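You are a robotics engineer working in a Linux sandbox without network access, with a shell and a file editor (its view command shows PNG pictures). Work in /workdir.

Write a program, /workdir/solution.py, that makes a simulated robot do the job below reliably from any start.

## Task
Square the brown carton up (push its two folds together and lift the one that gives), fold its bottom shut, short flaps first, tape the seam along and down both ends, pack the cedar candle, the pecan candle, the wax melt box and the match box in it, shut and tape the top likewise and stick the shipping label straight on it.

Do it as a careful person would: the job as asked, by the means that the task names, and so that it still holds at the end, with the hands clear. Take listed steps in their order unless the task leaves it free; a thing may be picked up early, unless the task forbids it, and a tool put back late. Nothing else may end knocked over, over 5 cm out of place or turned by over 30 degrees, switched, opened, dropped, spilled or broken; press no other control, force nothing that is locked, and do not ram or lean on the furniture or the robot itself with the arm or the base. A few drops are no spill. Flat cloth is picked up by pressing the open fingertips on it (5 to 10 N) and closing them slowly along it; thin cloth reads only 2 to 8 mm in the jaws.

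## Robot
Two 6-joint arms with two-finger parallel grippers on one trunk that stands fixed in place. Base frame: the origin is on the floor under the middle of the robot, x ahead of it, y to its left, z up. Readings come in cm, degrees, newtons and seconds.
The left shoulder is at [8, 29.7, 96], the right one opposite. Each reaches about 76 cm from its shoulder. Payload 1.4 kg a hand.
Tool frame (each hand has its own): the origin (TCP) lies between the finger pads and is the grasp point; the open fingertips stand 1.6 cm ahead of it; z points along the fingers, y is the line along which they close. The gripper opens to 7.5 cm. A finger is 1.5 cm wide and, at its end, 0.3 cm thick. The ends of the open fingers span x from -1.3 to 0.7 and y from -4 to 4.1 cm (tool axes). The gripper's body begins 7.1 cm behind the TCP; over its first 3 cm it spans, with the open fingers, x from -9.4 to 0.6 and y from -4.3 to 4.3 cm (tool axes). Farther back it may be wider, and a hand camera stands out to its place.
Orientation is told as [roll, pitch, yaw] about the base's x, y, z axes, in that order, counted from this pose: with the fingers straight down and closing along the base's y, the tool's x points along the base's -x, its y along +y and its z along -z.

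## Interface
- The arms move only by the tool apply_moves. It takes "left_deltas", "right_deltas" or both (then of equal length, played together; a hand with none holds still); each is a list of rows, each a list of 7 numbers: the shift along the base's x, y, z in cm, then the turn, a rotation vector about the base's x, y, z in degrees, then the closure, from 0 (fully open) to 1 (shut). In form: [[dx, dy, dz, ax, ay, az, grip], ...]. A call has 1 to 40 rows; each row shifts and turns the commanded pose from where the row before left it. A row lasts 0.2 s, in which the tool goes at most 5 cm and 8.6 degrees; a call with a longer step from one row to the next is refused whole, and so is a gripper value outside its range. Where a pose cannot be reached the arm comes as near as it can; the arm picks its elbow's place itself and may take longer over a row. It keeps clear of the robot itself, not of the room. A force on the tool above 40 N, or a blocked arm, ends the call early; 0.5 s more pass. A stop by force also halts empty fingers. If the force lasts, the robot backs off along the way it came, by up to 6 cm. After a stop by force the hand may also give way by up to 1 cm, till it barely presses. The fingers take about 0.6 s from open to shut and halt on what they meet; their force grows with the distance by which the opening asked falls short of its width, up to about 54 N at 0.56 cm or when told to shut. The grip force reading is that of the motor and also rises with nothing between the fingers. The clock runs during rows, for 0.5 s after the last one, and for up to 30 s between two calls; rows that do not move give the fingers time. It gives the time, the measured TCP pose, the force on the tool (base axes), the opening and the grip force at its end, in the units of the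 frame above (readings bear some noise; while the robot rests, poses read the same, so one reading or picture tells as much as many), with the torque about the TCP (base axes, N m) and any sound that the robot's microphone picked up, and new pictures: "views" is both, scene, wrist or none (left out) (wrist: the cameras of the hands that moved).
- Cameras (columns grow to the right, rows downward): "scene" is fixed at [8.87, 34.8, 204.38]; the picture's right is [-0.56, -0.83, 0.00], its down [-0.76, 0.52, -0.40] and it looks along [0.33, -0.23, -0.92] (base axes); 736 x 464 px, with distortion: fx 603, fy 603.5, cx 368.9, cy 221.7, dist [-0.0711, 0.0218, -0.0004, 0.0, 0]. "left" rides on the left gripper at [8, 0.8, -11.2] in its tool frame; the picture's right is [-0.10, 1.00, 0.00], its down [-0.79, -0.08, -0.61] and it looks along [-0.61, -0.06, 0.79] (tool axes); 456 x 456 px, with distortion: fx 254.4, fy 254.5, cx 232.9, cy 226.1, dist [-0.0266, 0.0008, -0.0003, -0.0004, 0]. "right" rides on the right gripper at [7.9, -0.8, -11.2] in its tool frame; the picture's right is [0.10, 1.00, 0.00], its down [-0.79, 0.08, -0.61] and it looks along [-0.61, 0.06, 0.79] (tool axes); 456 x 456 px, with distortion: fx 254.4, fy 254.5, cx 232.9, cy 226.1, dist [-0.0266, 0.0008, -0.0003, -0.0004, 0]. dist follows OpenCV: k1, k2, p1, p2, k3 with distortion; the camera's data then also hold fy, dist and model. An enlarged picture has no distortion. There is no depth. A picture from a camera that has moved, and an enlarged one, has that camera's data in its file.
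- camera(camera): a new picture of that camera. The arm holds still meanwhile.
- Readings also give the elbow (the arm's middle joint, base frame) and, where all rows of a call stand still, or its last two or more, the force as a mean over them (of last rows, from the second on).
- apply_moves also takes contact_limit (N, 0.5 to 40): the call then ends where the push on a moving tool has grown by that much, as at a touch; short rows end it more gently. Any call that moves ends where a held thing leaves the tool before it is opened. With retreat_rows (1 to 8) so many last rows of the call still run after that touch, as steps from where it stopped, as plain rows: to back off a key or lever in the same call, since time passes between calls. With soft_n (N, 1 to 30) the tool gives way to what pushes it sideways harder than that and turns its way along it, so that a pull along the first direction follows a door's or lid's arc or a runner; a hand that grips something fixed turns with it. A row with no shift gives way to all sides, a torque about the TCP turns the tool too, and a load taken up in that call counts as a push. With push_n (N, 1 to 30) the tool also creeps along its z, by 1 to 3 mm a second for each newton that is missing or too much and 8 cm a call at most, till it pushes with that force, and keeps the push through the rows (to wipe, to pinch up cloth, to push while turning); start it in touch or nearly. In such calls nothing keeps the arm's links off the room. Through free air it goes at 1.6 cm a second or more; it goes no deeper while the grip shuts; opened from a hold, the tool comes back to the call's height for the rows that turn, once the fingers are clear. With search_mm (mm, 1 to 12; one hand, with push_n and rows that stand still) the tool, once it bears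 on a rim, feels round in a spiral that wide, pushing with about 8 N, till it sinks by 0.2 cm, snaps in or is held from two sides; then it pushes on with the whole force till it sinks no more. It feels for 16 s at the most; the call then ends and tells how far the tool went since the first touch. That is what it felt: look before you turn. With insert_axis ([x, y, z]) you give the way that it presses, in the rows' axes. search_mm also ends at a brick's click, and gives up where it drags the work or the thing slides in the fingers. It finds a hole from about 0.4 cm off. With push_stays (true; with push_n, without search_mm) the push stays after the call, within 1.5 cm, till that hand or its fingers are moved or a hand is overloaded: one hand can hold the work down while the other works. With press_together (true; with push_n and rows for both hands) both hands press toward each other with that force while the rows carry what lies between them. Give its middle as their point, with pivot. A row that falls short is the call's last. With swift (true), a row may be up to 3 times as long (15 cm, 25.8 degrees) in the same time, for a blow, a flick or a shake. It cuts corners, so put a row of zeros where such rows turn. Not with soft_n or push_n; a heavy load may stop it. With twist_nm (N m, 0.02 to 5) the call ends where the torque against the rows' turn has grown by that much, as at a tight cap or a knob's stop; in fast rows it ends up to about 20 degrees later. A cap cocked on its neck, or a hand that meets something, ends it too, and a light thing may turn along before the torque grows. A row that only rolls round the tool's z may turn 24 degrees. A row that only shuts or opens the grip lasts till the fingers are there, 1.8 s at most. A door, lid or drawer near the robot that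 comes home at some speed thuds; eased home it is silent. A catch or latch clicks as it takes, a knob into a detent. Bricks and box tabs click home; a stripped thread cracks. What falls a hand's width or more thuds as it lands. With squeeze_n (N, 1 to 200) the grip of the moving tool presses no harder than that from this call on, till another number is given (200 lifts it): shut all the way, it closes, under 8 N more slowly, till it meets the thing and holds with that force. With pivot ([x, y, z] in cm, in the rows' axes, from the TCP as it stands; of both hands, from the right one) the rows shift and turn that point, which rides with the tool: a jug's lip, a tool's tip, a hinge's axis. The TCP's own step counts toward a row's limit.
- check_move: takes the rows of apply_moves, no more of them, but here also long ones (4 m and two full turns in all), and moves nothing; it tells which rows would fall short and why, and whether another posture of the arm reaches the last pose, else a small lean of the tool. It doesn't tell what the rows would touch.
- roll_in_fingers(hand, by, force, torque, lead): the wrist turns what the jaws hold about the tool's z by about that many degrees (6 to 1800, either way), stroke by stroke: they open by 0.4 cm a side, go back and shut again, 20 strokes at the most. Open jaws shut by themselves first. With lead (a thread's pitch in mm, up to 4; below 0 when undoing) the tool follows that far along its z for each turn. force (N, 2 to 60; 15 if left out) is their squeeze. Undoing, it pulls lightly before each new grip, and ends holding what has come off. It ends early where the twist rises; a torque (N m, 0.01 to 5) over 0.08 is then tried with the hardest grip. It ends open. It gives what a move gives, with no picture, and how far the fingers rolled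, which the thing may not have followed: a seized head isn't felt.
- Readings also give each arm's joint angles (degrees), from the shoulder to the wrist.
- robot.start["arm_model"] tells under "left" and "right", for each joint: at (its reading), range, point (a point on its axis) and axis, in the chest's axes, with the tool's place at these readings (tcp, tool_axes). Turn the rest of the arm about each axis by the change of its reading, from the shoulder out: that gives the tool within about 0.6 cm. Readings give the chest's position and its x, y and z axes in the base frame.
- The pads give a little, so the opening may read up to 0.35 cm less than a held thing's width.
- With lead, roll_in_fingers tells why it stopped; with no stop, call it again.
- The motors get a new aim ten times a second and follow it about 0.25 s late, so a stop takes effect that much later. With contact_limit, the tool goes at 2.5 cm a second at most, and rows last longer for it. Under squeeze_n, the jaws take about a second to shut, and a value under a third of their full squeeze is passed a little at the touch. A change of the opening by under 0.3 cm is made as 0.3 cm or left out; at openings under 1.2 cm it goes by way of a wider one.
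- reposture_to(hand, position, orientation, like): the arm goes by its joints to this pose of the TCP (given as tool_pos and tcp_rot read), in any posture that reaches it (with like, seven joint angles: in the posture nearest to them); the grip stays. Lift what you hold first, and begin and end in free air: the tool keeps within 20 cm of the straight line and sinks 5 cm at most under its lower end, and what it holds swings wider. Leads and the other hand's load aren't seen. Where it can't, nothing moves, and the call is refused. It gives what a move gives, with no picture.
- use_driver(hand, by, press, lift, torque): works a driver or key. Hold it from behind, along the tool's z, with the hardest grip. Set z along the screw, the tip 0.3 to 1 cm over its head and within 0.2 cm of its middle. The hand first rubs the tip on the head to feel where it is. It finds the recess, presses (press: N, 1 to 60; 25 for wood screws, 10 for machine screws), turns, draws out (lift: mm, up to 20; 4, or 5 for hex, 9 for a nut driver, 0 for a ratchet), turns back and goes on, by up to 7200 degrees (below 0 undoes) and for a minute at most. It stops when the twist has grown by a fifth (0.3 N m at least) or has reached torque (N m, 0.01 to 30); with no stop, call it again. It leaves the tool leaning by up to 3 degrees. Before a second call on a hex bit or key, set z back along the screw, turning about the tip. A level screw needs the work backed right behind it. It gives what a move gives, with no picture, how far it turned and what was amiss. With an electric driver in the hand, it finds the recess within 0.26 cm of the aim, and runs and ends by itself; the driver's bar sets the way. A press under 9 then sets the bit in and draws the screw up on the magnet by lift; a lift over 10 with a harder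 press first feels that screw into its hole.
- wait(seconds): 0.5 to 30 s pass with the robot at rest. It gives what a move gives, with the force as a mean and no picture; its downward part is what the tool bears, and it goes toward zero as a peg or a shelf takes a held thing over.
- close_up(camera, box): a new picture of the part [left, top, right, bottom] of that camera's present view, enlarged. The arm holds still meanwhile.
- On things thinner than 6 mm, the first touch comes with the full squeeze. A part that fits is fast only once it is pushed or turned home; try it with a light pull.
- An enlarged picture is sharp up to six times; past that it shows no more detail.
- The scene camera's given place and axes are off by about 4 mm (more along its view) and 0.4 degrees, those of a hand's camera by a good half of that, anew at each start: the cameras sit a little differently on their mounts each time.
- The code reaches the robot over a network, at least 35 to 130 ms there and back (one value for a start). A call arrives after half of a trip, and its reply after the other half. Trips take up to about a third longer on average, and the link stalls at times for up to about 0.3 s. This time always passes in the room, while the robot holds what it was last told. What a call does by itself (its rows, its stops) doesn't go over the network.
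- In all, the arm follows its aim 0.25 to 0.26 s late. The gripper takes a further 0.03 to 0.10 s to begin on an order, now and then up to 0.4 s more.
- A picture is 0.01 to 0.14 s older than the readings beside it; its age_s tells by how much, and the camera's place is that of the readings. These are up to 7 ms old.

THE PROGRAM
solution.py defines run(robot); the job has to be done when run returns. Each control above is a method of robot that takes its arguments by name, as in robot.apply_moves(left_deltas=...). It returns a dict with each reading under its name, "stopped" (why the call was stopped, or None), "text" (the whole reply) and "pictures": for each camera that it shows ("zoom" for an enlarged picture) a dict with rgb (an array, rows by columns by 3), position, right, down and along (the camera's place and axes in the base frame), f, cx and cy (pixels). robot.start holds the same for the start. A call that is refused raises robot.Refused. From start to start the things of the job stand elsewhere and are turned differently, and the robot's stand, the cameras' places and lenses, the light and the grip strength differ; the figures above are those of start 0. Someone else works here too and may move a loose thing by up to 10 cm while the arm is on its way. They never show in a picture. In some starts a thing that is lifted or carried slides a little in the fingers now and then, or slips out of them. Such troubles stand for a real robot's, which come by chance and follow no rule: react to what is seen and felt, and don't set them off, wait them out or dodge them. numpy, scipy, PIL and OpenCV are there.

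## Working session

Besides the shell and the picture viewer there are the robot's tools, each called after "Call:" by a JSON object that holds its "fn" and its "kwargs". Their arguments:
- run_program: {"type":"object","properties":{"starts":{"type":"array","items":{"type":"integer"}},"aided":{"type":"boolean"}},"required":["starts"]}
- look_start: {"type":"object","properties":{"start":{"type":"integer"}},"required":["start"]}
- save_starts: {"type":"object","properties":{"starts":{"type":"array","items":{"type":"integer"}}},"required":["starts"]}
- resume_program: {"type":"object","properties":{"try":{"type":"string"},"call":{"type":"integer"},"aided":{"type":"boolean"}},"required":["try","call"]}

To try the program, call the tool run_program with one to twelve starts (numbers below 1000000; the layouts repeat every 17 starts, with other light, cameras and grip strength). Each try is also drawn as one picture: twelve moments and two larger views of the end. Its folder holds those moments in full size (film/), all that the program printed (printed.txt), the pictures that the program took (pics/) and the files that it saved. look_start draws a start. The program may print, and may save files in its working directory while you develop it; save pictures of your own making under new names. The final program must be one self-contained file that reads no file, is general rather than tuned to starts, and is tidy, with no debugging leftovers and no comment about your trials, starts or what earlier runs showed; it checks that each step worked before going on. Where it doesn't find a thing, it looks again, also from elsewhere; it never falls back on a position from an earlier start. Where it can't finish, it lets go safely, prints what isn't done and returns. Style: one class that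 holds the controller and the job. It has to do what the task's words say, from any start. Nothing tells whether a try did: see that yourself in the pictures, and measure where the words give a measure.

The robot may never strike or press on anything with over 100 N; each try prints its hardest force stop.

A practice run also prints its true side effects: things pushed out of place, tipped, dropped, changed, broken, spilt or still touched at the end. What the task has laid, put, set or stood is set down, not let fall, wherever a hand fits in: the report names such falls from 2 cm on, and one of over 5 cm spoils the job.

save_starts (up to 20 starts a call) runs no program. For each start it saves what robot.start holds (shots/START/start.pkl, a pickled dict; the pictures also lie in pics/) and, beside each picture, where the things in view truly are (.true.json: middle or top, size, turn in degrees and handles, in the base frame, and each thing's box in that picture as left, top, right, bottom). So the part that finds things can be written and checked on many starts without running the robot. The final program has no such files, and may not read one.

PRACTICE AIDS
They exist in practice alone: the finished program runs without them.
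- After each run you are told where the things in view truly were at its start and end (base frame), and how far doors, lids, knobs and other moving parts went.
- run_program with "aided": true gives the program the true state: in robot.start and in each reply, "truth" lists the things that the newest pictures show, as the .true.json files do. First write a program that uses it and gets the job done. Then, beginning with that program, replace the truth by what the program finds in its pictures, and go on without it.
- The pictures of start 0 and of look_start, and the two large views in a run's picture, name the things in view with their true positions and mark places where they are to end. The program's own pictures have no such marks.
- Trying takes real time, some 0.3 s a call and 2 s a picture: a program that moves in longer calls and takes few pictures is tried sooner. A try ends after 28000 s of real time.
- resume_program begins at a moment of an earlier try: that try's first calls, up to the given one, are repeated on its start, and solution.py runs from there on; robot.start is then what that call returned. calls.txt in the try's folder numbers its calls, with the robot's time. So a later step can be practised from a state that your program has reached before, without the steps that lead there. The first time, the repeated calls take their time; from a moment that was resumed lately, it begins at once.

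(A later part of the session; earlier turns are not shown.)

```bash
cd /workdir && cat src/p1_ctl.py
```

```text
class Packer:
    """The controller of the two arms, and the job."""

    def __init__(self, robot):
        self.robot = robot
        self.reply = robot.start
        self.errors = {hand: 0 * ARM_ERRORS for hand in SIDE}
        self.scene, self.scene_fix = robot.start['pictures']['scene'], np.eye(4)
        self.aim = {hand: self.read(hand) for hand in SIDE}
        self.sent = dict(self.aim)
        self.lenses = {hand: moved_picture(robot.start['pictures'][hand], inverse(self.read(hand))) for hand in SIDE}
        self.weight = {hand: (0., np.zeros(3)) for hand in SIDE}
        self.closure = {hand: 1. if self.reply[hand + '_finger_force'] > 3 else 1 - self.gap(hand) / 7.5
                        for hand in SIDE}
        self.load = {hand: np.zeros((0, 4)) for hand in SIDE}
        self.world = {'robot': (pose((4.5, 0, 87.8)), vec(12.5, 42.5, 2.5)),
                      'mast': (pose((-4, 0, 150)), vec(7, 7, 62)),
                      'table': (pose((70, 0, TABLE - 20)), vec(50, 120, 20))}
        self.carton, self.folds, self.angle = None, {}, FLAT
        self.items, self.gun, self.label = {}, None, None
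        self.random = np.random.default_rng(0)

    # ---- readings

    def call(self, name, **arguments):
        reply = getattr(self.robot, name)(**arguments)
        if 'left_tool_pos' in reply:
            self.reply = reply
        return reply

    def read(self, hand):
        turn = Rotation.from_euler('xyz', self.reply[hand + '_tcp_rot'], degrees=True).as_matrix()
        return pose(self.reply[hand + '_tool_pos'], turn @ DOWN)

    def measured(self, hand):
        return true_pose(hand, self.read(hand), self.errors[hand])

    def joints(self, hand, M, give=0.):
        errors = self.errors[hand]
        return solve_joints(hand, M)[0], solve_joints(hand, inverse(base_error(hand, errors)) @ M, errors[:6], give)[1]

    def lag(self, hand, point=FINGERTIP):
        """How far this point of the tool has come to rest short of its aim."""
        return apply(self.aim[hand], point) - apply(self.measured(hand), point)

    def tip(self, hand):
        return apply(self.measured(hand), FINGERTIP)

    def gap(self, hand):
        return self.reply[hand + '_finger_gap']

    def force(self, hand):
        return np.array(self.reply[hand + '_wrist_force'], float)

    def place_carton(self, K, folds=None, angle=None):
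        """Notes the carton's pose, and such of its flaps' angles and its walls' angle as have changed."""
        self.carton, self.folds, self.angle = K, {**self.folds, **(folds or {})}, angle or self.angle
        self.world.update(carton_plates(K, self.folds, self.angle))

    # ---- moving

    def bearing(self, hand, M):
        """The command that brings the hand to M, given the arm's errors and the weight of what it holds."""
        weight, centre = self.weight[hand]
        return read_pose(hand, loaded(hand, M, weight * Z, apply(M, centre)) if weight else M, self.errors[hand])

    def follow(self, paths, gaps=None, step=2.5, turn=6., hold=1, **options):
        """Takes the hands through their waypoints in step with each other. False if the robot stopped short."""
        for hand, gap in (gaps or {}).items():
            self.closure[hand] = float(np.clip(1 - gap / 7.5, 0, 1))
        paths = {hand: [self.aim[hand], *paths.get(hand, [self.aim[hand]])] for hand in {**paths, **(gaps or {})}}
        rows = in_step(paths, step, turn)
        self.aim.update({hand: poses[-1] for hand, poses in rows.items()})
        rows = {hand: [self.sent[hand]] + [self.bearing(hand, M) for M in poses[1:]] for hand, poses in rows.items()}
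        rows = in_step(rows, min(1.5 * step, 4.9), min(1.5 * turn, 8.5))
        rows = {hand: poses + poses[-1:] * hold for hand, poses in rows.items()}
        for first in range(0, max(map(len, rows.values())) - 1, 40):
            part = {hand: poses[first:first + 41] for hand, poses in rows.items()}
            deltas = {hand + '_deltas': [np.r_[B[:3, 3] - A[:3, 3], rotvec(B[:3, :3] @ A[:3, :3].T),
                                               self.closure[hand]].tolist() for A, B in zip(poses, poses[1:])]
                      for hand, poses in part.items()}
            reply = self.call('apply_moves', **deltas, **options)
            if reply['stopped'] or any('out of reach' in key for key in reply):
                for hand in part:
                    self.aim[hand], self.sent[hand] = self.measured(hand), self.read(hand)
                return False
            self.sent.update({hand: poses[-1] for hand, poses in part.items()})
        return True

    def move(self, hand, *poses, gap=None, **options):
        return self.follow({hand: poses or [self.aim[hand]]}, None if gap is None else {hand: gap}, **options)

    def balls(self, hand, q, gap=None):
        gap = self.gap(hand) if gap is None else gap
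        return arm_balls(hand, q, np.vstack([hand_balls(hand, gap), self.load[hand]]))

    def clearances(self, hand, q, gap=None, skip=()):
        """For each of these joint angles: how near the arm comes to each known thing, and to the other arm."""
        balls = self.balls(hand, q, gap)
        near = [box_gap(balls, box) for name, box in self.world.items() if not name.startswith(tuple(skip))]
        if 'arm' not in skip:
            other = OTHER[hand]
            near.append(arm_gap(balls, self.balls(other, solve_joints(other, self.aim[other])[0])))
        return np.stack(near, -1)

    def clear_of(self, points, skip=('table', 'carton')):
        """How near these points, or balls, come to the other things."""
        balls = np.c_[points, 0 * points[:, 0]][:, :4]
        return min(box_gap(balls, box) for name, box in self.world.items() if not name.startswith(skip))

    def room(self, hand, poses, gap=None, skip=('arm',)):
        """The least room along a path in cm, where four degrees from a joint's limit count as one."""
        q, margin = self.joints(hand, densified(poses))
        leap = np.abs(np.diff(q, axis=0)).max(initial=0)
        return min(margin.min() / 4, margin.min() - 3, (60 - leap) / 4, self.clearances(hand, q, gap, skip).min())

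    def rooms(self, hand, paths, gap, skip=(), touched=None, give=0):
        """For many paths of equal length: the least room along each, and the arm's balls at each of their poses.

        Touched lists a box for each pose, which only the fingers may meet. Give: degrees that the wrist needs to press.
        """
        q, margin = self.joints(hand, np.asarray(paths), give)
        balls = self.balls(hand, q, gap)
        room = np.minimum(margin.min(1), 70 - np.abs(np.diff(q, axis=1)).max((1, 2), initial=0)) / 4
        room = np.minimum(room, self.joints(hand, np.asarray(paths))[1].min(1) - 3)
        live = room > -2
        for name, box in self.world.items():
            if not name.startswith(tuple(skip)):
                room[live] = np.minimum(room[live], box_gap(balls[live], box).min(1, initial=9))
        for k, box in enumerate(touched or ()):
            room[live] = np.minimum(room[live], .8 + box_gap(balls[live, k, TIP_BALLS:], box))
        return room, balls

    def way_out(self, hand, M, gap, skip=()):
        """The pose in free air to which a short straight way leads from M, away from all that is near."""
        ways = np.array([*(unit(vec(*v)) for v in itertools.product((-1, 0, 1), (-1, 0, 1), (0, 1)) if any(v)), -M[:3, 2]])
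        lengths = np.array([0, .7, 1.5, 2.5, 4, 6, 8.5])
        poses = np.array([[shifted(M, way * length) for length in lengths] for way in ways])
        q, margin = self.joints(hand, poses)
        near = np.minimum(self.clearances(hand, q, gap, skip), FREE_AIR)
        loss = (np.minimum(near[:, :1], 1.5) - near).clip(0).max(-1) + (min(3, margin[0, 0]) - margin).clip(0)
        score = near.min(-1) - 3 * np.maximum.accumulate(loss, axis=1) - .06 * lengths
        return poses[np.unravel_index(score.argmax(), score.shape)]

    def plan(self, hand, first, last, gap, skip):
        """Tool poses that lead from the first to the last clear of everything, by way of random waypoints if need be."""
        start, end = solve_joints(hand, np.array([first, last]))[0]
        ends = self.clearances(hand, np.array([start, end]), gap, skip)
        weight = vec(3, 3, 2, 1.3, 1.3, .8)
        for wanted, spread, count in ((3, 0, 0), (3, 15, 1), (3, 30, 1), (2.5, 25, 2), (1.5, 35, 2), (1, 40, 3)):
            middles = np.linspace(start, end, count + 2)[1:-1]
            vias = middles + self.random.normal(size=(120 if count else 1, count, 6)) * spread * 1.5 / weight
            routes = [np.vstack([start, np.clip(via, JOINT_LOW + 8, JOINT_HIGH - 8), end]) for via in vias]
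            for route in sorted(routes, key=lambda r: np.linalg.norm(np.diff(r, axis=0) * weight, axis=1).sum()):
                q = np.vstack([np.linspace(a, b, 2 + int(np.linalg.norm((b - a) * weight) / 6))[1:]
                               for a, b in zip(route, route[1:])])
                gone = np.linalg.norm((q[:, None] - (start, end)) * weight, axis=-1)
                least = np.minimum(wanted, (ends - .3 + .02 * gone[..., None]).min(1))
                if all((self.clearances(hand, q[part], gap, skip) >= least[part]).all()
                       for part in (slice(2, None, 5), slice(None))):
                    return list(arm_frames(hand, q)[0])
        raise RuntimeError(f'no free way for the {hand} hand')

    def travel(self, hand, goal, gap=None, skip=()):
        """Takes the hand out into free air, through it, and in to the goal."""
        if self.joints(hand, goal)[1] < 0:
            raise RuntimeError(f'the {hand} hand cannot reach its next place')
        widest = max(self.gap(hand), gap or 0)
        for _ in range(3):
            first, last = self.way_out(hand, self.aim[hand], self.gap(hand), skip), self.way_out(hand, goal, widest, skip)
            way, kept = self.plan(hand, first, last, widest, skip), [first]
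            for here, after in zip(way, way[1:]):
                if steps_between(kept[-1], after, 4, 8) > 1:
                    kept.append(here)
            if ((np.allclose(first, self.aim[hand]) or self.move(hand, first, step=1.5, hold=0))
                    and self.move(hand, *kept[1:], last, gap=gap, step=4, turn=8)
                    and (np.allclose(last, goal) or self.move(hand, goal, step=1.5))):
                return
        raise RuntimeError(f'the {hand} hand is held up on its way')

    def park(self, hand, target=None):
        """Takes the hand out of the other one's way, to where the arm hides little of the target from the scene camera."""
        target = vec(45, 0, TABLE + 5) if target is None else target
        places = [(swing, out, z) for swing in (20, 40, 60, 80, 100) for out, z in ((22, 101), (30, 104))]
        poses = np.array([pose(arm_base(hand) * (1, 1, 0) + rot(Z, SIDE[hand] * swing) @ (out, 0, z), leaning(SIDE[hand] * swing, 20))
                          for swing, out, z in places])
        points = grid(pose(target), np.linspace(-15, 15, 7), np.linspace(-20, 20, 9))
        hides = [hidden(self.scene['position'], points, balls + (0, 0, 0, 1)).mean()
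                 for balls in self.balls(hand, solve_joints(hand, poses)[0])]
        goal = poses[np.argmin(np.array(hides) + np.linspace(0, .06, len(poses)))]
        if np.linalg.norm(self.aim[hand][:3, 3] - goal[:3, 3]) > 2:
            self.travel(hand, goal)
```

```bash
cd /workdir && cat src/p6_gun.py && cat dev/f5.py && cat dev/b.sh
```

```text
    # ---- handling the tape gun

    def place_gun(self, H):
        self.gun = H
        self.world['gun head'] = (H @ pose((8.5, 1.7, 0)), vec(9.3, 6.3, GUN_HEIGHT))
        self.world['gun handle'] = (H @ pose((-6.5, 0, 0)), vec(6.5, 1.3, 1.5))

    def hold_gun(self, grip):
        """Notes that the left hand has this pose in the gun's frame."""
        self.grip = grip
        self.weight['left'] = (GUN_WEIGHT, apply(inverse(grip), GUN_CENTRE))
        self.load['left'] = moved_balls(inverse(grip), GUN_BALLS)

    def see_grip(self):
        """Sees how the gun sits in the fingers."""
        M, grip = self.measured('left'), self.grip
        H, quality = self.fit_gun([self.picture('left')], lambda p: M @ nudge(p, np.zeros(3)) @ inverse(grip), (.6, .1, .4, 1, 10, 1))
        self.log_('grip', rotvec((inverse(grip) @ inverse(H) @ M)[:3, :3]), quality * 10)
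        if quality > .5:
            self.hold_gun(inverse(H) @ M)

    def take_gun(self, grip):
        self.travel('left', backed(self.gun @ grip, 12), gap=4.5)
        self.see_gun(self.picture('left'))
        at = self.gun @ grip
        self.move('left', backed(at, 4), step=1.5)
        self.move('left', shifted(at, self.lag('left')), step=1.5)
        self.move('left', gap=0, hold=3, squeeze_n=200)
        if not 1.6 < self.gap('left') < 3 and not self.dry:
            raise RuntimeError('the gun is not in the hand')
        if self.pics: self.picture('left')
        del self.world['gun head'], self.world['gun handle']
        self.hold_gun(grip)
        self.move('left', shifted(at, 7 * Z), step=1.2)

    def lay_gun(self, H):
        at = H @ self.grip
        self.travel('left', shifted(at, 7 * Z))
        self.move('left', shifted(at, 2 * Z), step=1.5)
        at = shifted(at, self.lag('left') * (1, 1, 0))
        self.move('left', at, step=.7)
        self.weight['left'] = (0., np.zeros(3))
        self.move('left', at, step=.7)
        self.move('left', gap=4.5, hold=3)
        self.load['left'] = np.zeros((0, 4))
        self.move('left', backed(at, 9))
        self.place_gun(H)

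    def gun_room(self, H, grip):
        """How much room the gun has when it lies there, and the hand that takes it with this grip."""
        return min(self.clear_of(moved_balls(H, GUN_BALLS), ('table', 'gun')),
                   self.room('left', [backed(H @ grip, 9), H @ grip, shifted(H @ grip, 7 * Z)], 4.5, ('arm', 'gun', 'table')))

    def gun_rest(self):
        """A place near the table's edge where the gun lies so that either grip reaches it."""
        room = lambda H: min(2, self.gun_room(H, CARRY_GRIP), self.gun_room(H, WORK_GRIP)) + .02 * (H[0, 3] - self.edge)
        return self.best([pose((self.edge + x, self.gun_home[1, 3] + aside, TABLE + GUN_HEIGHT), rot(Z, yaw)) for x in (2, 4, 7, 10)
                          for aside in (0, 2, 4, 6, 8) for yaw in (-15, -22, -29, -36, -43)], room, 'lay the gun down')

    # ---- taping

    def roller_pose(self, seam, along, height, lean, forward=0., down=0.):
        """The left hand's command that has the gun's roller at this place by the seam, pushing along it and down."""
        H = gun_on(seam, along, height, lean)
        return loaded('left', H @ self.grip, forward * seam[:3, 0] - down * Z, apply(H, ROLLER))

    def holding(self, seam, astride):
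        """The right hand's poses above the flaps and pressing on them, astride the seam or beside it, clear of the gun."""
        if astride:
            styles = [((along, 0), rot(Y, -lean) @ DOWN @ rot(Z, roll)) for along in (-5, -6.5) for lean in (30, 20, 40) for roll in (0, 180)]
        else:
            styles = [((along, -5.5), rot(Z, off) @ rot(Y, -lean) @ DOWN @ rot(Z, roll)) for along in (-1, -3, -5)
                      for lean in (40, 50, 60) for off in (30, 45, 60, 75) for roll in range(0, 360, 45)]
        paths = np.array([[seam @ tip_pose(vec(*place, height), R) for height in (7.5 if astride else 3, 0)] for place, R in styles])
        room, balls = self.rooms('right', paths, 3 * astride, ['carton'], give=8)
        guns = [gun_on(seam, *point[:3]) @ WORK_GRIP for point in (ONTO_THE_TOP if astride else UP_THE_WALL) + DOWN_THE_WALL]
        for other in self.balls('left', solve_joints('left', densified(guns, 4, 30))[0]):
            room[room > -2] = np.minimum(room[room > -2], arm_gap(balls[room > -2, 1], other))
        self.log_('hold', np.minimum(room, 2).argmax(), room.max())
        if room.max() < 0:
            raise RuntimeError('no room to hold the flaps down')
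        return paths[np.minimum(room, 2).argmax()]

    def hold_flaps(self, end, astride):
        """Presses the long flaps shut with the right hand, and the carton onto the table."""
        for _ in self.till_still():
            above, down = self.holding(seam_frame(self.carton, end), astride)
            self.travel('right', above, gap=7.5 * astride)
        above, down = self.holding(seam_frame(self.carton, end), astride)
        self.move('right', above, step=1)
        down = shifted(down, self.lag('right') * (.7, .7, 0))
        for height, gap, push in ((3, 7.5, 5), (1.5, 5, 14), (0, 3, 18)) if astride else ((0, 0, 4), (0, 0, 18)):
            self.move('right', loaded('right', shifted(down, height * Z), -push * Z), gap=gap, step=.6)
        self.place_carton(self.carton, {(wall, end): 90 for wall in LONG_WALLS})

    def work_place(self, end):
        """Where the carton stands, with this end up, so that the hands can fold and tape it."""
        folds = {(wall, -1): 90 * (end > 0) for wall in WALLS}
        gun = np.vstack([hand_balls('left', 2.2), moved_balls(inverse(WORK_GRIP), GUN_BALLS)])
        things = [box for name, box in self.world.items() if not name.startswith(('carton', 'gun'))]

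        def room(K):
            plates = carton_plates(K, folds)
            guns = np.array([gun_on(seam_frame(K, end), *point[:3]) @ WORK_GRIP for point in UP_THE_WALL + DOWN_THE_WALL + CUT])
            q, margin = self.joints('left', guns, 5)
            taping = min(margin.min() / 5, *(box_gap(arm_balls('left', q, gun), box).min() for box in things))
            pinching = [self.rooms(hand, [[self.pinch_pose(hand, K, (0, 2 * end), 32, swing, 2)] for swing in (0, 20, 40, 55)], 0,
                                   ('table', 'carton'), give=5)[0].max() for hand in SIDE]
            support = plate_corners(plates)[:, 0].min() - self.edge + 2
            return (min(3, self.clear_of(plate_points(plates)), support, taping, *pinching)
                    - .04 * np.linalg.norm(K[:2, 3] - (45, -2)) - .02 * abs(heading(K[:, 0]) - 45))
        return self.best([standing(pose((x, y, 0), rot(Z, yaw) @ np.diag([1., end, end])), folds) for x in range(39, 52, 2)
                          for y in range(-10, 11, 3) for yaw in (45, 52)], room, 'work on the carton')

    def lay_strip(self, end, whole):
        """Rolls a strip of tape to the far end of the seam and down the wall, from the near wall or from the middle; cuts it."""
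        away, near, touch, press, *way = (UP_THE_WALL if whole else ONTO_THE_TOP) + DOWN_THE_WALL + CUT
        self.hold_flaps(end, not whole)
        self.look_at_carton()
        seam = seam_frame(self.carton, end)
        self.travel('left', self.roller_pose(seam, *away))
        self.see_grip()
        self.move('left', self.roller_pose(seam, *near), step=1)
        self.rep('near', seam)
        self.move('left', self.roller_pose(seam, *touch), self.roller_pose(seam, *press), step=.5, hold=3)
        self.rep('touch', seam)
        for point in way:
            self.move('left', self.roller_pose(seam, *point), step=.5, turn=3, hold=0)
            self.rep(fm(point[:3], 0), seam)
        self.move('right', self.measured('right'), shifted(self.measured('right'), 3 * Z), step=.7)
        self.note_('let go', hs=['right'])
def wall_pics(c,end):
    S=seam_frame(c.carton,end)
    for h,s in (('right',-1),('left',1)):
        c.park(OTHER[h],c.carton[:3,3])
        t=apply(S,(s*10.85,0,-2)); best=[]
        for d in (22,28):
            for _ in range(4):
                P,q=c.lookouts(h,t,d,.3); best+=[((M[:3,:3]@SIGHT)@S[:3,0]*s,M) for M in P]
        v,M=min(best,key=lambda b:b[0]); print('view',fm(v,2),end=' '); c.travel(h,M); c.picture(h)
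def experiment(c):
    c.pics=True
    c.lay_strip(-1,True); c.mark('strip2')
    c.park('right',c.carton[:3,3]); c.see_grip(); c.lay_gun(c.gun); c.look_at_carton(); c.mark('taped')
    wall_pics(c,-1)
#!/bin/bash
# b.sh experiment.py [RUN:mark]
cd /workdir; cat src/p[0-8]*.py src/dev.py "$1" > solution.py
if [ -n "$2" ]; then python3 - "$2" >> solution.py <<'PY'
import sys,glob,pickle,zlib,base64
r,m=sys.argv[1].split(':'); d=sorted(glob.glob('/workdir/runs/*'))[-1] if r=='L' else glob.glob(f'/workdir/runs/{r}*')[0]
b=pickle.load(open(d+'/marks.pkl','rb'))[m]; print('STATE=',base64.b85encode(zlib.compress(b)))
print('resume',d.split('/')[-1],pickle.loads(b)['n'],file=sys.stderr)
PY
fi
python3 -c "import ast;ast.parse(open('solution.py').read())"
```

```bash
cd /workdir && cat src/p0_vis.py src/p2_see.py
```

```text
def first_hits(origin, directions, boxes):
    """For each ray: how far it runs before it meets a box (infinite where it meets none), and that face's normal."""
    frames, halves = map(np.array, zip(*boxes))
    start = np.einsum('bji,bj->bi', frames[:, :3, :3], origin - frames[:, :3, 3])
    d = np.einsum('bji,nj->nbi', frames[:, :3, :3], directions) + 1e-12
    near, far = (-np.sign(d) * halves - start) / d, (np.sign(d) * halves - start) / d
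    length = np.where((near.max(-1) < far.min(-1)) & (far.min(-1) > 0), near.max(-1), np.inf)
    ray, box = np.arange(len(d)), length.argmin(1)
    return length[ray, box], frames[box, :3, near[ray, box].argmax(-1)]


def hidden(eye, points, balls):
    """Whether one of the balls lies between the eye and each point."""
    d, to_ball = points - eye, balls[:, :3] - eye
    along = unit(d) @ to_ball.T
    across = (to_ball ** 2).sum(1) - along ** 2
    return ((across < balls[:, 3] ** 2) & (along > 3) & (along < np.linalg.norm(d, axis=-1)[..., None])).any(-1)


def shown(picture, points):
    """Whether the points lie in the picture and the robot does not hide them."""
    return in_view(picture, points) & ~hidden(picture['position'], points, picture['balls'])


def edge_samples(boxes, spacing):
    """Points along the boxes' edges: the box's number, the point in units of its half sizes, and the edge's axis."""
    rows = []
    for number, (_, half) in enumerate(boxes):
        for axis in range(3):
            count = int(2 * half[axis] / spacing)
            rows += [(number, *np.roll((t, a, b), axis), axis) for a in (-1, 1) for b in (-1, 1)
                     for t in (2 * np.arange(count) + 1) / max(count, 1) - 1]
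    rows = np.array(rows)
    return rows[:, 0].astype(int), rows[:, 1:4], rows[:, 4].astype(int)


def on_boxes(boxes, numbers, local):
    frames, halves = map(np.array, zip(*boxes))
    return np.einsum('nij,nj->ni', frames[numbers, :3, :3], local * halves[numbers]) + frames[numbers, :3, 3]


def visible_edges(picture, boxes, spacing):
    """The edge samples that the picture shows, their normals in it, and whether they lie on the outline (normal outward)."""
    numbers, local, axis = edge_samples(boxes, spacing)
    points, eye = on_boxes(boxes, numbers, local), picture['position']
    pixels = project(picture, points)
    tangents = project(picture, on_boxes(boxes, numbers, local + .01 * np.eye(3)[axis])) - pixels
    normals = unit(tangents[:, ::-1] * (1, -1) + 1e-9)
    distance = np.linalg.norm(points - eye, axis=1)
    step = (.12 * picture['f'] / distance)[:, None] * normals
    ways = [unit(rays(picture, pixels + side * step)) for side in (-1, 1)]
    (before, one), (after, other) = (first_hits(eye, way, boxes) for way in ways)
    outline = np.isinf(before) != np.isinf(after)
    gap = np.abs(((ways[0] * before.clip(0, 1e3)[:, None] - ways[1] * after.clip(0, 1e3)[:, None]) * one).sum(1))
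    inner = np.isfinite(before + after) & ((np.abs((one * other).sum(1)) < .93) | (gap > .3))
    keep = (outline | inner) & (first_hits(eye, unit(points - eye), boxes)[0] > distance - .1) & shown(picture, points)
    normals[np.isinf(before)] *= -1
    return numbers[keep], local[keep], normals[keep], outline[keep]


def edge_evidence(picture, likeness, pixels, normals, outline, offsets):
    """From 0 to 1: how much the picture looks like each edge sample at each of its offsets along the normal."""
    pitch = np.abs(offsets[:, 1] - offsets[:, 0]).mean()
    layers = np.dstack([tint(picture, max(.7, .6 * pitch)), likeness])
    along = normals[:, None, ::-1] * (1, -1)
    lines = [(pixels[:, None] + offsets[..., None] * normals[:, None] + s * pitch * along).astype(np.float32)
             for s in (-4, -2, 0, 2, 4)]
    values = np.mean([cv2.remap(layers, line[..., 0], line[..., 1], cv2.INTER_LINEAR, borderMode=cv2.BORDER_REPLICATE)
                      for line in lines], 0)
    side = lambda width, way: np.mean([np.roll(values, -way * k, 1) for k in range(1, width + 1)], 0)
    contrast = np.linalg.norm((side(1, 1) - side(1, -1))[..., :3] * (3, 2, 1), axis=-1)
    contrast = contrast / (contrast + .15)
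    inside, outside = side(4, -1)[..., 3], side(4, 1)[..., 3]
    evidence = np.where(outline[:, None], (.3 + .7 * contrast) * np.clip(inside - outside, 0, 1.2) + .3 * contrast * inside.clip(0),
                        .7 * contrast * np.maximum(inside, outside).clip(0))
    evidence[:, :4] = evidence[:, -4:] = 0
    return evidence


def fit_boxes(views, build, guess, spread, reaches, random, spacing=1.):
    """The parameters for which the boxes that build makes of them lie on the edges in the pictures, and how well (0 to 1).

    Views: pictures with the likeness of their pixels to the thing. Reaches: cm searched in each round.
    """
    guess, spread = np.array(guess, float), np.array(spread, float)
    best, bins = guess, 24
    for reach in reaches:
        boxes, moved = build(best), [build(best + step) for step in np.diag(.02 * spread)]
        slopes, evidence = [], []
        for picture, likeness in views:
            numbers, local, normals, outline = visible_edges(picture, boxes, spacing)
            if len(numbers) < 8:
                continue
            points = on_boxes(boxes, numbers, local)
            pixels = project(picture, points)
            pitch = np.maximum(.5, reach / bins * picture['f'] / ((points - picture['position']) @ picture['along']))
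            slopes.append([((project(picture, on_boxes(b, numbers, local)) - pixels) * normals).sum(1) / pitch / .02 for b in moved])
            evidence.append(edge_evidence(picture, likeness, pixels, normals, outline, pitch[:, None] * np.arange(-bins - 4, bins + 5)))
        if not slopes:
            return guess, 0.
        slopes, evidence = np.hstack(slopes), np.vstack(evidence)
        step, quality = climb(slopes, evidence, (best - guess) / spread, random)
        best = best + step * spread
    return best, quality


def climb(slopes, evidence, strayed, random):
    """The step of the parameters, in units of their spread, that gathers the most evidence, sought from coarse to fine."""
    count, width = evidence.shape
    places, rows = np.arange(width), np.arange(count)
    shape = np.linalg.inv(np.eye(len(slopes)) + slopes @ slopes.T / count / (width / 6) ** 2)
    steps = random.multivariate_normal(0 * strayed, shape, 1500) * random.uniform(.2, 1.5, (1500, 1))
    steps[0] = 0
    for blur in (4, 3, 2, 1.5, 1, 1, .7, .7):
        field = (evidence[:, None] * np.exp(-.5 * ((places[:, None] - places) / blur) ** 2)).max(-1)
        at = np.clip(steps @ slopes + width // 2, 0, width - 1.001)
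        low = at.astype(int)
        gathered = (field[rows, low] * (low + 1 - at) + field[rows, low + 1] * (at - low)).sum(1)
        order = np.argsort(((steps + strayed) ** 2).sum(1) * .25 - gathered)[:60]
        kept, quality = steps[order], gathered[order[0]] / count
        jitter = random.normal(size=(600, len(slopes))) * (random.random((600, len(slopes))) < .3) @ np.linalg.cholesky(shape).T
        pairs = kept[random.integers(60, size=(3, 600))]
        steps = np.vstack([kept, pairs[0] + .6 * (pairs[1] - pairs[2]) + .12 * blur * jitter])
    return kept[0], quality


def colour_masks(picture, colour):
    """Masks of the pixels that have this colour, from a lenient one to a strict one."""
    red, blue, light = np.moveaxis(tint(picture, .8), -1, 0)
    strength = np.hypot(red, blue)
    if colour == 'white':
        return [(strength < .17) & (light > level) for level in (4.85, 5.1, 5.3)]
    hue, spread = HUES[colour]
    near = np.abs(wrap(np.degrees(np.arctan2(blue, red)) - hue)) < spread
    return [near & (strength > level) for level in (.13, .25, .42, .62)]


def colour_likeness(picture, colour):
    """From 1 where a pixel has this colour to -1 where it has another; 0 on the robot's black parts."""
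    red, blue, light = np.moveaxis(tint(picture, .8), -1, 0)
    hue, spread = HUES[colour]
    strength, off = np.hypot(red, blue), np.abs(wrap(np.degrees(np.arctan2(blue, red)) - hue))
    likeness = np.minimum(2.5 * (1 - off / spread), 8 * (strength - .3)).clip(-1, 1)
    return np.where((strength < .22) & (light < 4.4), 0, likeness).astype(np.float32)


def blobs(picture, colour):
    """The rays to the convex outlines of this colour's patches that lie wholly in the picture."""
    for mask in colour_masks(picture, colour):
        for contour in cv2.findContours(mask.astype(np.uint8), cv2.RETR_EXTERNAL, cv2.CHAIN_APPROX_SIMPLE)[0]:
            hull = cv2.convexHull(contour)[:, 0]
            if cv2.contourArea(hull) > 60 and hull.min() > 0 and (hull.max(0) < np.array(mask.shape[::-1]) - 1).all():
                yield rays(picture, hull)


def fit_outline(picture, outline, build, spread):
    """The parameters for which the convex shape that build makes of them has this outline, and the misfit in cm."""
    middle = unit(unit(outline).mean(0))
    frame = axes(middle, picture['right'])
    ways = frame[:, :2] @ np.array([cos(np.arange(0, 360, 15)), sin(np.arange(0, 360, 15))])
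    extent = lambda d: (d / (d @ middle)[:, None] @ ways).max(0)
    distance = (build(np.zeros(len(spread))).mean(0) - picture['position']) @ middle
    misfit = lambda p: (extent(build(p[1:] * spread) - picture['position']) - extent(outline)) * distance + .06 * p[0]
    p = least_squares(lambda p: np.r_[misfit(p) / .12, p], np.zeros(len(spread) + 1), diff_step=1e-3, max_nfev=15).x
    return p[1:] * spread, np.sqrt(np.mean(misfit(p) ** 2))


def sightings(picture, colour, shape):
    """The places, turned about the vertical, at which a patch of this colour fits the shape, each with its misfit in cm."""
    size = cv2.contourArea(cv2.convexHull(shape[:, :2].astype(np.float32)))
    for outline in blobs(picture, colour):
        if outline[:, 2].max() > -.3:
            continue
        flat = (picture['position'] + outline * (shape[:, 2].mean() - picture['position'][2]) / outline[:, 2:])[:, :2]
        centre, (long, short), yaw = cv2.minAreaRect(flat.astype(np.float32))
        if .6 * size < long * short < 3.5 * size:
            place = lambda p: pose((centre[0] + p[0], centre[1] + p[1], 0)) @ spun(yaw + 90 * (short > long) + p[2])
            p, misfit = fit_outline(picture, outline, lambda p: apply(place(p), shape), vec(3, 3, 30))
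            yield misfit, place(p)


def disc(radius, x, y, z):
    return np.array([(x + radius * cos(a), y + radius * sin(a), z) for a in range(0, 360, 10)])


def block(length, width, low, high):
    return box_corners(pose((0, 0, (low + high) / 2)), vec(length, width, high - low) / 2)


def flat_carton(picture):
    """The frame of the flat carton's front wall where the picture looks most like it, and how much it does (up to 1)."""
    xs, ys = np.arange(10, 85, .5), np.arange(-60, 60, .5)
    points = grid(np.eye(4), xs, ys, TABLE + .7)
    red, blue, _ = np.moveaxis(seen_at(picture, tint(picture), points), -1, 0)
    visible = shown(picture, points)
    brown = visible & (red > .1) & (blue < -.2)
    if brown.sum() < 2000:
        return None, 0.
    light = np.quantile(red[brown], .08) + .07
    likeness = np.where(brown & (red < light), 1, -1).astype(np.float32) * visible
    found = []
    for yaw in range(-45, 46, 5):
        local = np.abs(grid(spun(-yaw), *[np.arange(-26, 26.1, .5)] * 2))
        beyond = np.maximum(local[..., 0] - REACH, local[..., 1] - (LENGTH + WIDTH) / 2)
        inside, ring = beyond < 0, (beyond > 0) & (beyond < 3)
        score = cv2.filter2D(likeness, -1, .7 * inside / inside.sum() - .3 * ring / ring.sum(), borderType=cv2.BORDER_CONSTANT)
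        found.append((score.max(), yaw, *points.reshape(-1, 3)[score.argmax()][:2]))
    score, yaw, x, y = max(found)
    return pose((x, y, TABLE)) @ spun(yaw) @ pose((0, WIDTH / 2, 0)), score


def likeliest_shift(views, points, doubt):
    """The shift along x and y and the turn, within the doubt in cm, that put the most of these points on the thing."""
    shifts = np.array(list(itertools.product(*[np.linspace(-doubt, doubt, 1 + 2 * int(doubt / 1.5 + .5))] * 2, (0,))))
    points, found = points[::2], []
    for yaw in np.linspace(-3, 3, 7) * min(8, 1.5 * doubt):
        moved = apply(turned(np.eye(4), points.mean(0), Z, yaw), points) + shifts[:, None]
        scores = sum(seen_at(picture, likeness, moved).mean(1) for picture, likeness in views) - .002 * np.linalg.norm(shifts, axis=1)
        found.append((scores.max() - .0005 * abs(yaw), *shifts[scores.argmax(), :2], yaw))
    return max(found)[1:]


def solve_errors(sights, middle):
    """From sights of the carton: the errors of its place (3), the scene camera (6) and each arm, and each sight's misfit."""
    usual = np.r_[2, 2, 3, SCENE_ERRORS, ARM_ERRORS, ARM_ERRORS]
    columns = {'scene': np.r_[:9], 'left': np.r_[:3, 9:26], 'right': np.r_[:3, 26:43]}

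    def misfit(sight, p):
        camera, read, picture, points, pixels, normals = sight
        error = camera_error(camera, read, p[3:]) if camera in SIDE else nudge(p[3:], picture['position'])
        moved = apply(inverse(error) @ nudge(vec(p[0], p[1], 0, 0, 0, p[2]), middle), points)
        return ((project(picture, moved) - pixels) * normals).sum(1)

    p, misfits = 0 * usual, np.ones(len(sights))
    for _ in range(4):
        A, b = np.diag(usual ** -2), -p / usual ** 2
        for sight, before in zip(sights, misfits):
            k = columns[sight[0]]
            r = misfit(sight, p[k])
            J = np.array([misfit(sight, p[k] + .01 * step) - r for step in np.eye(len(k))]).T / .01
            play = JOINT_PLAY * J[:, 3:9] * (sight[0] in SIDE)
            weighted = min(1, 2.5 / before) ** 3 * np.linalg.solve(np.eye(len(r)) * len(r) / 8 + play @ play.T, J)
            A[np.ix_(k, k)] += J.T @ weighted
            b[k] -= weighted.T @ r
        p = p + np.linalg.solve(A, b)
        misfits = [np.sqrt(np.mean(misfit(sight, p[columns[sight[0]]]) ** 2)) for sight in sights]
    return p, misfits


ITEMS = {'cedar candle': ('green', disc(2.35, 0, 0, TRAY + 3.8), vec(5.4, 5.4, 3.8)),
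         'pecan candle': ('orange', disc(2.35, 0, 0, TRAY + 3.8), vec(5.4, 5.4, 3.8)),
         'wax melt box': ('purple', block(7, 4.8, TRAY, TRAY + 2.8), vec(7, 4.8, 2.8)),
         'match box': ('red', block(6.6, 4, TRAY, TRAY + 2.2), vec(6.6, 4, 2.2))}
GUN_RED = [(pose(HANDLE), vec(6.5, 1.05, 1.05))] + [(pose(HUB) @ spun(a), HUB_RADIUS * vec(.988, .197, .002)) for a in np.arange(8) * 22.5]
CARRY_GRIP, WORK_GRIP = gun_grip(12, -3.5, -1), gun_grip(10, -1.5, 1)



    # ---- looking

    def placed(self, camera, picture):
        """The picture with its camera where it truly is, and with the balls that cover the robot."""
        fix = self.scene_fix if camera == 'scene' else camera_error(camera, self.read(camera), self.errors[camera])
        balls = np.vstack([self.balls(hand, solve_joints(hand, self.measured(hand))[0]) for hand in SIDE])
        return {**moved_picture(picture, fix), 'balls': balls}
< truncated lines 268-272 >
        whole = self.placed(camera, self.scene if camera == 'scene' else self.lens(camera))
        pixels, size = project(whole, points), np.array(whole['rgb'].shape[1::-1]) - 1
        low, high = pixels.min(0).clip(0, size - 80), pixels.max(0).clip(80, size)
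        box = [int(value) for value in (*low, *np.maximum(high, low + 80))]
        return self.placed(camera, self.call('close_up', camera=camera, box=box)['pictures']['zoom'])

    def lens(self, hand):
        """A picture's data for this hand's camera at the pose that it reads now."""
        return moved_picture(self.lenses[hand], self.read(hand))

    def lookouts(self, hand, target, distance, steep=.65):
        """Poses with room from which the hand's camera has the target in the free part of its picture."""
        turns = self.random.uniform((-50, -65, -110), (50, 5, 110), (400, 3))
        R = Rotation.from_euler('XY', turns[:, :2], degrees=True).as_matrix() @ DOWN @ [spun(a)[:3, :3] for a in turns[:, 2]]
        poses = np.array([pose(target - r @ (CAMERA + distance * SIGHT), r) for r in R if r[2] @ SIGHT < -steep])
        q, margin = self.joints(hand, poses)
        free = (margin > 10) & (self.clearances(hand, q).min(-1) > FREE_AIR)
        return poses[free], q[free]

    def look_over(self, hand, target, distance=30):
        """Takes the hand to where it looks steeply down on the target."""
        for farther in (0, 6, 12):
            poses, q = self.lookouts(hand, target, distance + farther)
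            if len(poses):
                way = np.abs(q - solve_joints(hand, self.aim[hand])[0]).max(1)
                return self.travel(hand, poses[np.argmin(poses[:, 2, :3] @ SIGHT + way / 600)])
        raise RuntimeError(f'the {hand} hand has no room to look')

    def look_at_carton(self, flaps=(), doubt=1.5, hands=(), bent=1.):
        """Fits the carton's place, its walls' angle and these flaps' angles to new pictures. Gives how well they fit.

        Doubt: by how many cm it may have moved. Bent: by how many degrees its walls may have.
        """
        K, folds = self.carton, self.folds
        points = plate_points(carton_plates(K, folds, self.angle))
        pictures = [self.picture('scene', box_corners(pose(points.mean(0)), np.ptp(points, axis=0) / 2 + 2 + doubt))]
        if shown(pictures[0], points).mean() < .7:
            hands = [hand for hand in SIDE if shown(self.placed(hand, self.lens(hand)), points).mean() > .25]
        pictures += [self.picture(hand) for hand in hands]

        def state(p):
            changed = {**folds, **dict(zip(flaps, p[4:]))}
            upright = 0 if abs(K[2, 2]) > .7 else WIDTH / 2 * (sin(p[3]) - sin(self.angle))
            return pose((p[0], p[1], upright), np.eye(3)) @ turned(K, K[:3, 3], Z, p[2]), changed, p[3]

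        guess = vec(0, 0, 0, self.angle, *(folds.get(flap, 0) for flap in flaps))
        spread = vec(1.5, 1.5, 5, bent, *[12] * len(flaps))
        views = [(picture, card_likeness(picture, points[None])) for picture in pictures]
        guesses = [guess, np.r_[likeliest_shift(views, points, doubt), guess[3:]]]
        p, quality = max((fit_boxes(views, lambda p: list(carton_plates(*state(p)).values()), start, spread, (4, 2, .8), self.random)
                          for start in guesses), key=lambda fit: fit[1])
        self.place_carton(*state(p))
        self.seen_(quality, len(views))
        return quality

    def carton_moved(self, **options):
        """Looks at the carton again, farther round if need be. True if it is not where it was."""
        before = self.carton
        if self.look_at_carton(**options) < GOOD_FIT:
            self.carton = before
            self.look_at_carton(**{**options, 'doubt': 12})
        return np.linalg.norm(apply(self.carton, np.diag((10, 7, 7))) - apply(before, np.diag((10, 7, 7))), axis=1).max() > 1.2

    def till_still(self, **options):
        """Yields anew for as long as the carton is afterwards found to have been moved."""
        for _ in range(4):
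            yield
            if not self.carton_moved(**options):
                return
        raise RuntimeError('the carton does not stay in its place')

    def find_carton(self):
        """Finds the flat carton in the scene camera's picture, or else in those of the hands."""
        for camera in ('scene', *SIDE):
            if camera in SIDE:
                self.look_over(camera, vec(42, 0, TABLE), 48)
            flat, score = flat_carton(self.picture(camera))
            if score > .45:
                self.place_carton(lying(flat, FLAT))
                if self.look_at_carton(hands=[camera] * (camera in SIDE), bent=.2) > .4:
                    return
            if camera in SIDE:
                self.park(camera)
        raise RuntimeError('the flat carton is not to be seen')

    def sight_of_carton(self, camera):
        """What a new picture shows of the carton: the hand's reading, the picture as read, and points on edges in it."""
        plates = carton_plates(self.carton, None, FLAT)
        points, boxes = plate_points(plates), list(plates.values())
        picture = self.picture(camera, box_corners(pose(points.mean(0)), np.ptp(points, axis=0) / 2 + 3) if camera == 'scene' else None)
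        pivot = picture['position'] if camera == 'scene' else self.measured(camera)[:3, 3]
        build = lambda p: [(inverse(nudge(p, pivot)) @ M, half) for M, half in boxes]
        spread = (.5, .5, .5, .5, .5, .5) if camera == 'scene' else (1, 1, 1, 3.5, 3.5, 3.5)
        p, quality = fit_boxes([(picture, card_likeness(picture, points[None]))], build, np.zeros(6), spread, (6, 2.5, 1, .5), self.random, .7)
        numbers, local, normals, _ = visible_edges(picture, build(p), .7)
        if quality < .45 or len(numbers) < 60:
            return None
        return (camera, camera in SIDE and self.read(camera), picture, on_boxes(boxes, numbers, local),
                project(picture, on_boxes(build(p), numbers, local)), normals)

    def calibrate(self):
        """Looks at the flat carton from several postures, and works out the arms' errors and the cameras'."""
        K = self.carton
        sights = [self.sight_of_carton('scene')]
        for hand in SIDE:
            poses, q = map(np.concatenate, zip(*(self.lookouts(hand, apply(K, (along * SIDE[hand], 0, 0)), distance)
                                                 for along, distance in ((7, 30), (0, 36), (7, 38)))))
            if len(poses) < 6:
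                raise RuntimeError(f'the {hand} hand has no room to look at the carton')
            q = q / (15, 15, 20, 25, 35, 70)
            chosen = [np.linalg.norm(q - np.median(q, axis=0), axis=1).argmin()]
            while len(chosen) < 6:
                chosen.append(np.linalg.norm(q[:, None] - q[chosen], axis=-1).min(1).argmax())
            for k in sorted(chosen, key=lambda k: q[k, 5]):
                self.travel(hand, poses[k], gap=0)
                sights.append(self.sight_of_carton(hand))
            self.park(hand, K[:3, 3])
        sights = [sight for sight in sights if sight]
        p, misfits = solve_errors(sights, K[:3, 3])
        self.log_('calibration', p * 10, misfits)
        if min(sum(sight[0] == hand and misfit < 3.5 for sight, misfit in zip(sights, misfits)) for hand in SIDE) < 3:
            return False
        self.scene_fix = nudge(p[3:9], self.scene['position'])
        for hand, errors in zip(SIDE, p[9:].reshape(2, -1)):
            self.errors[hand], self.aim[hand] = errors, true_pose(hand, self.aim[hand], errors)
        self.place_carton(nudge(vec(p[0], p[1], 0, 0, 0, p[2]), K[:3, 3]) @ K)
        self.overviews = [moved_picture(picture, camera_error(camera, read, self.errors[camera]))
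                          for camera, read, picture, *_ in sights if camera in SIDE]
        return True

    def find_bench(self):
        """Finds the table's near edge and the board that leans at its back."""
        xs, ys = np.arange(10, 90, .5), self.carton[1, 3] + np.arange(-35, 35, .5)
        points = grid(np.eye(4), xs, ys, TABLE)
        pictures = [self.picture('scene'), *self.overviews]
        visible = np.array([shown(picture, points) for picture in pictures])
        red, blue, light = np.moveaxis([seen_at(picture, tint(picture), points) for picture in pictures], -1, 0)
        share = lambda found: (found & visible).sum(0) / np.maximum(visible.sum(0), 1)
        brown, white = share(red - blue > .28), share((red - blue < .28) & (light > 4.8))
        ahead = xs > self.carton[0, 3]
        rise = lambda profile: np.convolve(profile, np.repeat([1, -1], 5), 'same')
        self.edge = xs[np.where(ahead | (xs < 13), -9, rise((brown > .75).mean(1))).argmax()]
        foot = np.where(ahead & (xs < 86), rise((white > .5).mean(1)), -9).argmax()
        across = ys[cv2.blur(white[foot + 1:foot + 4].mean(0)[None], (5, 1))[0] > .5]
        if len(across) < 20:
            across = ys
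        self.world['table'] = (pose((self.edge + 50, 0, TABLE - 20)), vec(50, 120, 20))
        self.world['board'] = (pose((xs[foot], (across[0] + across[-1]) / 2, TABLE), rot(Y, 35)) @ pose((0, 0, 16)),
                               vec(.3, np.ptp(across) / 2, 16))
        self.bench = vec((self.edge + xs[foot]) / 2, self.carton[1, 3], TABLE)

    def spot(self, picture, colour, shape, near, radius):
        """The place near a point at which the picture shows this shape in this colour, or None."""
        found = [(misfit + .01 * far, M) for misfit, M in sightings(picture, colour, shape)
                 if misfit < .16 and (far := np.linalg.norm(M[:2, 3] - near[:2])) < radius]
        return min(found, key=lambda sight: sight[0])[1] if found else None

    def see_items(self, picture, names=tuple(ITEMS)):
        """Notes where the picture shows these things. Gives the names of those that it shows."""
        seen = []
        for name in names:
            colour, shape, size = ITEMS[name]
            near = self.items[name][:3, 3] if name in self.items else vec(self.bench[0], self.carton[1, 3] + 30, TRAY)
            M = self.spot(picture, colour, shape, near, 14 if name in self.items else 30)
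            if M is not None:
                self.items[name] = shifted(M, (TRAY + size[2] / 2) * Z)
                self.world['item ' + name] = (self.items[name], size / 2)
                seen.append(name)
        return seen

    def fit_gun(self, pictures, place, spread):
        """Of the poses that place makes of some parameters, the one that fits the gun's red parts, and how well it does."""
        views = [(picture, colour_likeness(picture, 'red')) for picture in pictures]
        p, quality = fit_boxes(views, lambda p: [(place(p) @ M, half) for M, half in GUN_RED], np.zeros(len(spread)), spread,
                               (4, 1.5, .5), self.random, .5)
        return place(p), quality

    def see_gun(self, picture):
        """Notes where the picture shows the gun lying. False if it does not show it."""
        height = TABLE + GUN_HEIGHT
        hubs, handles = ([M[:3, 3] for misfit, M in sightings(picture, 'red', shape) if misfit < .25]
                         for shape in (disc(HUB_RADIUS, 0, 0, height + HUB[2]), block(13, 2.2, height - 1.1, height + 1.1)))
        span = (HUB - HANDLE) * (1, 1, 0)
        guesses = [pose((hub + handle) / 2 + height * Z) @ spun(heading(hub - handle) - heading(span)) @ pose(-(HUB + HANDLE) / 2 * (1, 1, 0))
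                   for hub in hubs for handle in handles if abs(np.linalg.norm(hub - handle) - np.linalg.norm(span)) < 1.2]
        for guess in guesses[:3] + [self.gun] * (self.gun is not None):
            H, quality = self.fit_gun([picture], lambda p: guess @ pose((p[0], p[1], 0)) @ spun(p[2]), (1.5, 1.5, 8))
            self.log_('gun', H, quality * 10)
            if quality > .65:
                self.place_gun(H)
                return True
        return False

    def see_label(self, picture):
        """Notes where the picture shows the label on its feeder. False if it does not show it."""
        near = vec(self.bench[0], self.carton[1, 3] - 28, 0) if self.label is None else self.label[:3, 3]
        M = self.spot(picture, 'white', block(LABEL_LENGTH, LABEL_WIDTH, LABEL_HEIGHT, LABEL_HEIGHT), near, 25)
        if M is not None:
            self.label = pose(M[:3, 3] + LABEL_HEIGHT * Z) @ spun(wrap(heading(M[:, 0]), 180))
            self.world['feeder'] = (self.label @ pose((1.4, 0, -3.75)), vec(7.2, 6, 3.75))
        return M is not None

    def see_cloth(self, picture):
        """Notes the heap of cloth beside the gun as something to keep clear of."""
        points = grid(np.eye(4), np.arange(15, 75.), np.arange(20, 100.), TABLE + 2)
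        heap = points[(seen_at(picture, colour_masks(picture, 'teal')[2].astype(np.uint8), points) > 0) & shown(picture, points)]
        if len(heap) > 30:
            low, high = np.quantile(heap, (.01, .99), axis=0) + vec((0, 0, -2), (0, 8, 5))
            self.world['cloth'] = (pose((low + high) / 2), (high - low) / 2)

    def seek(self, hand, see, places, what, distance=32):
        """Looks from above each of the places in turn till the thing is seen."""
        for place in places:
            self.look_over(hand, place, distance)
            if see(self.picture(hand)):
                return
        raise RuntimeError(f'the {what} is not to be seen')

    def survey(self):
        """Finds the carton, calibrates the arms on it, and finds the other things."""
        self.world['unknown'] = (pose((70, 0, TABLE)), vec(50, 120, 8))
        for hand in SIDE:
            self.park(hand)
        for _ in range(3):
            self.find_carton()
            self.world['board'] = (pose((self.carton[0, 3] + REACH + 3, 0, TABLE), rot(Y, 35)) @ pose((0, 0, 16)), vec(.3, 40, 16))
            if self.calibrate():
                break
        else:
            raise RuntimeError('the hand cameras do not agree on the carton')
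        self.find_bench()
        whole = self.picture('scene')
        for see in (self.see_items, self.see_gun, self.see_label):
            see(whole)
        beside = lambda *steps: [self.bench + (x, y, 3) for y in steps for x in (0, -6)]
        known = lambda M: [] if M is None else [M[:3, 3]]
        self.seek('right', self.see_label, known(self.label) + beside(-28, -36), 'label', 28)
        self.park('right', self.bench)
        self.seek('left', lambda picture: self.see_cloth(picture) or self.see_gun(picture), known(self.gun) + beside(50, 58, 42), 'tape gun', 42)
        self.gun_home = self.gun
        middle = [np.mean([M[:3, 3] for M in self.items.values()], 0)] * 2 if self.items else []
        self.seek('left', lambda picture: self.see_items(picture) and len(self.items) == len(ITEMS), middle + beside(30, 38), 'goods')
        middle = np.mean([M[:2, 3] for M in self.items.values()], 0)
        self.world['tray'] = (pose((*middle, TABLE + .6), self.items['wax melt box'][:3, :3]), vec(9.5, 8.5, .6))
        del self.world['unknown']
```

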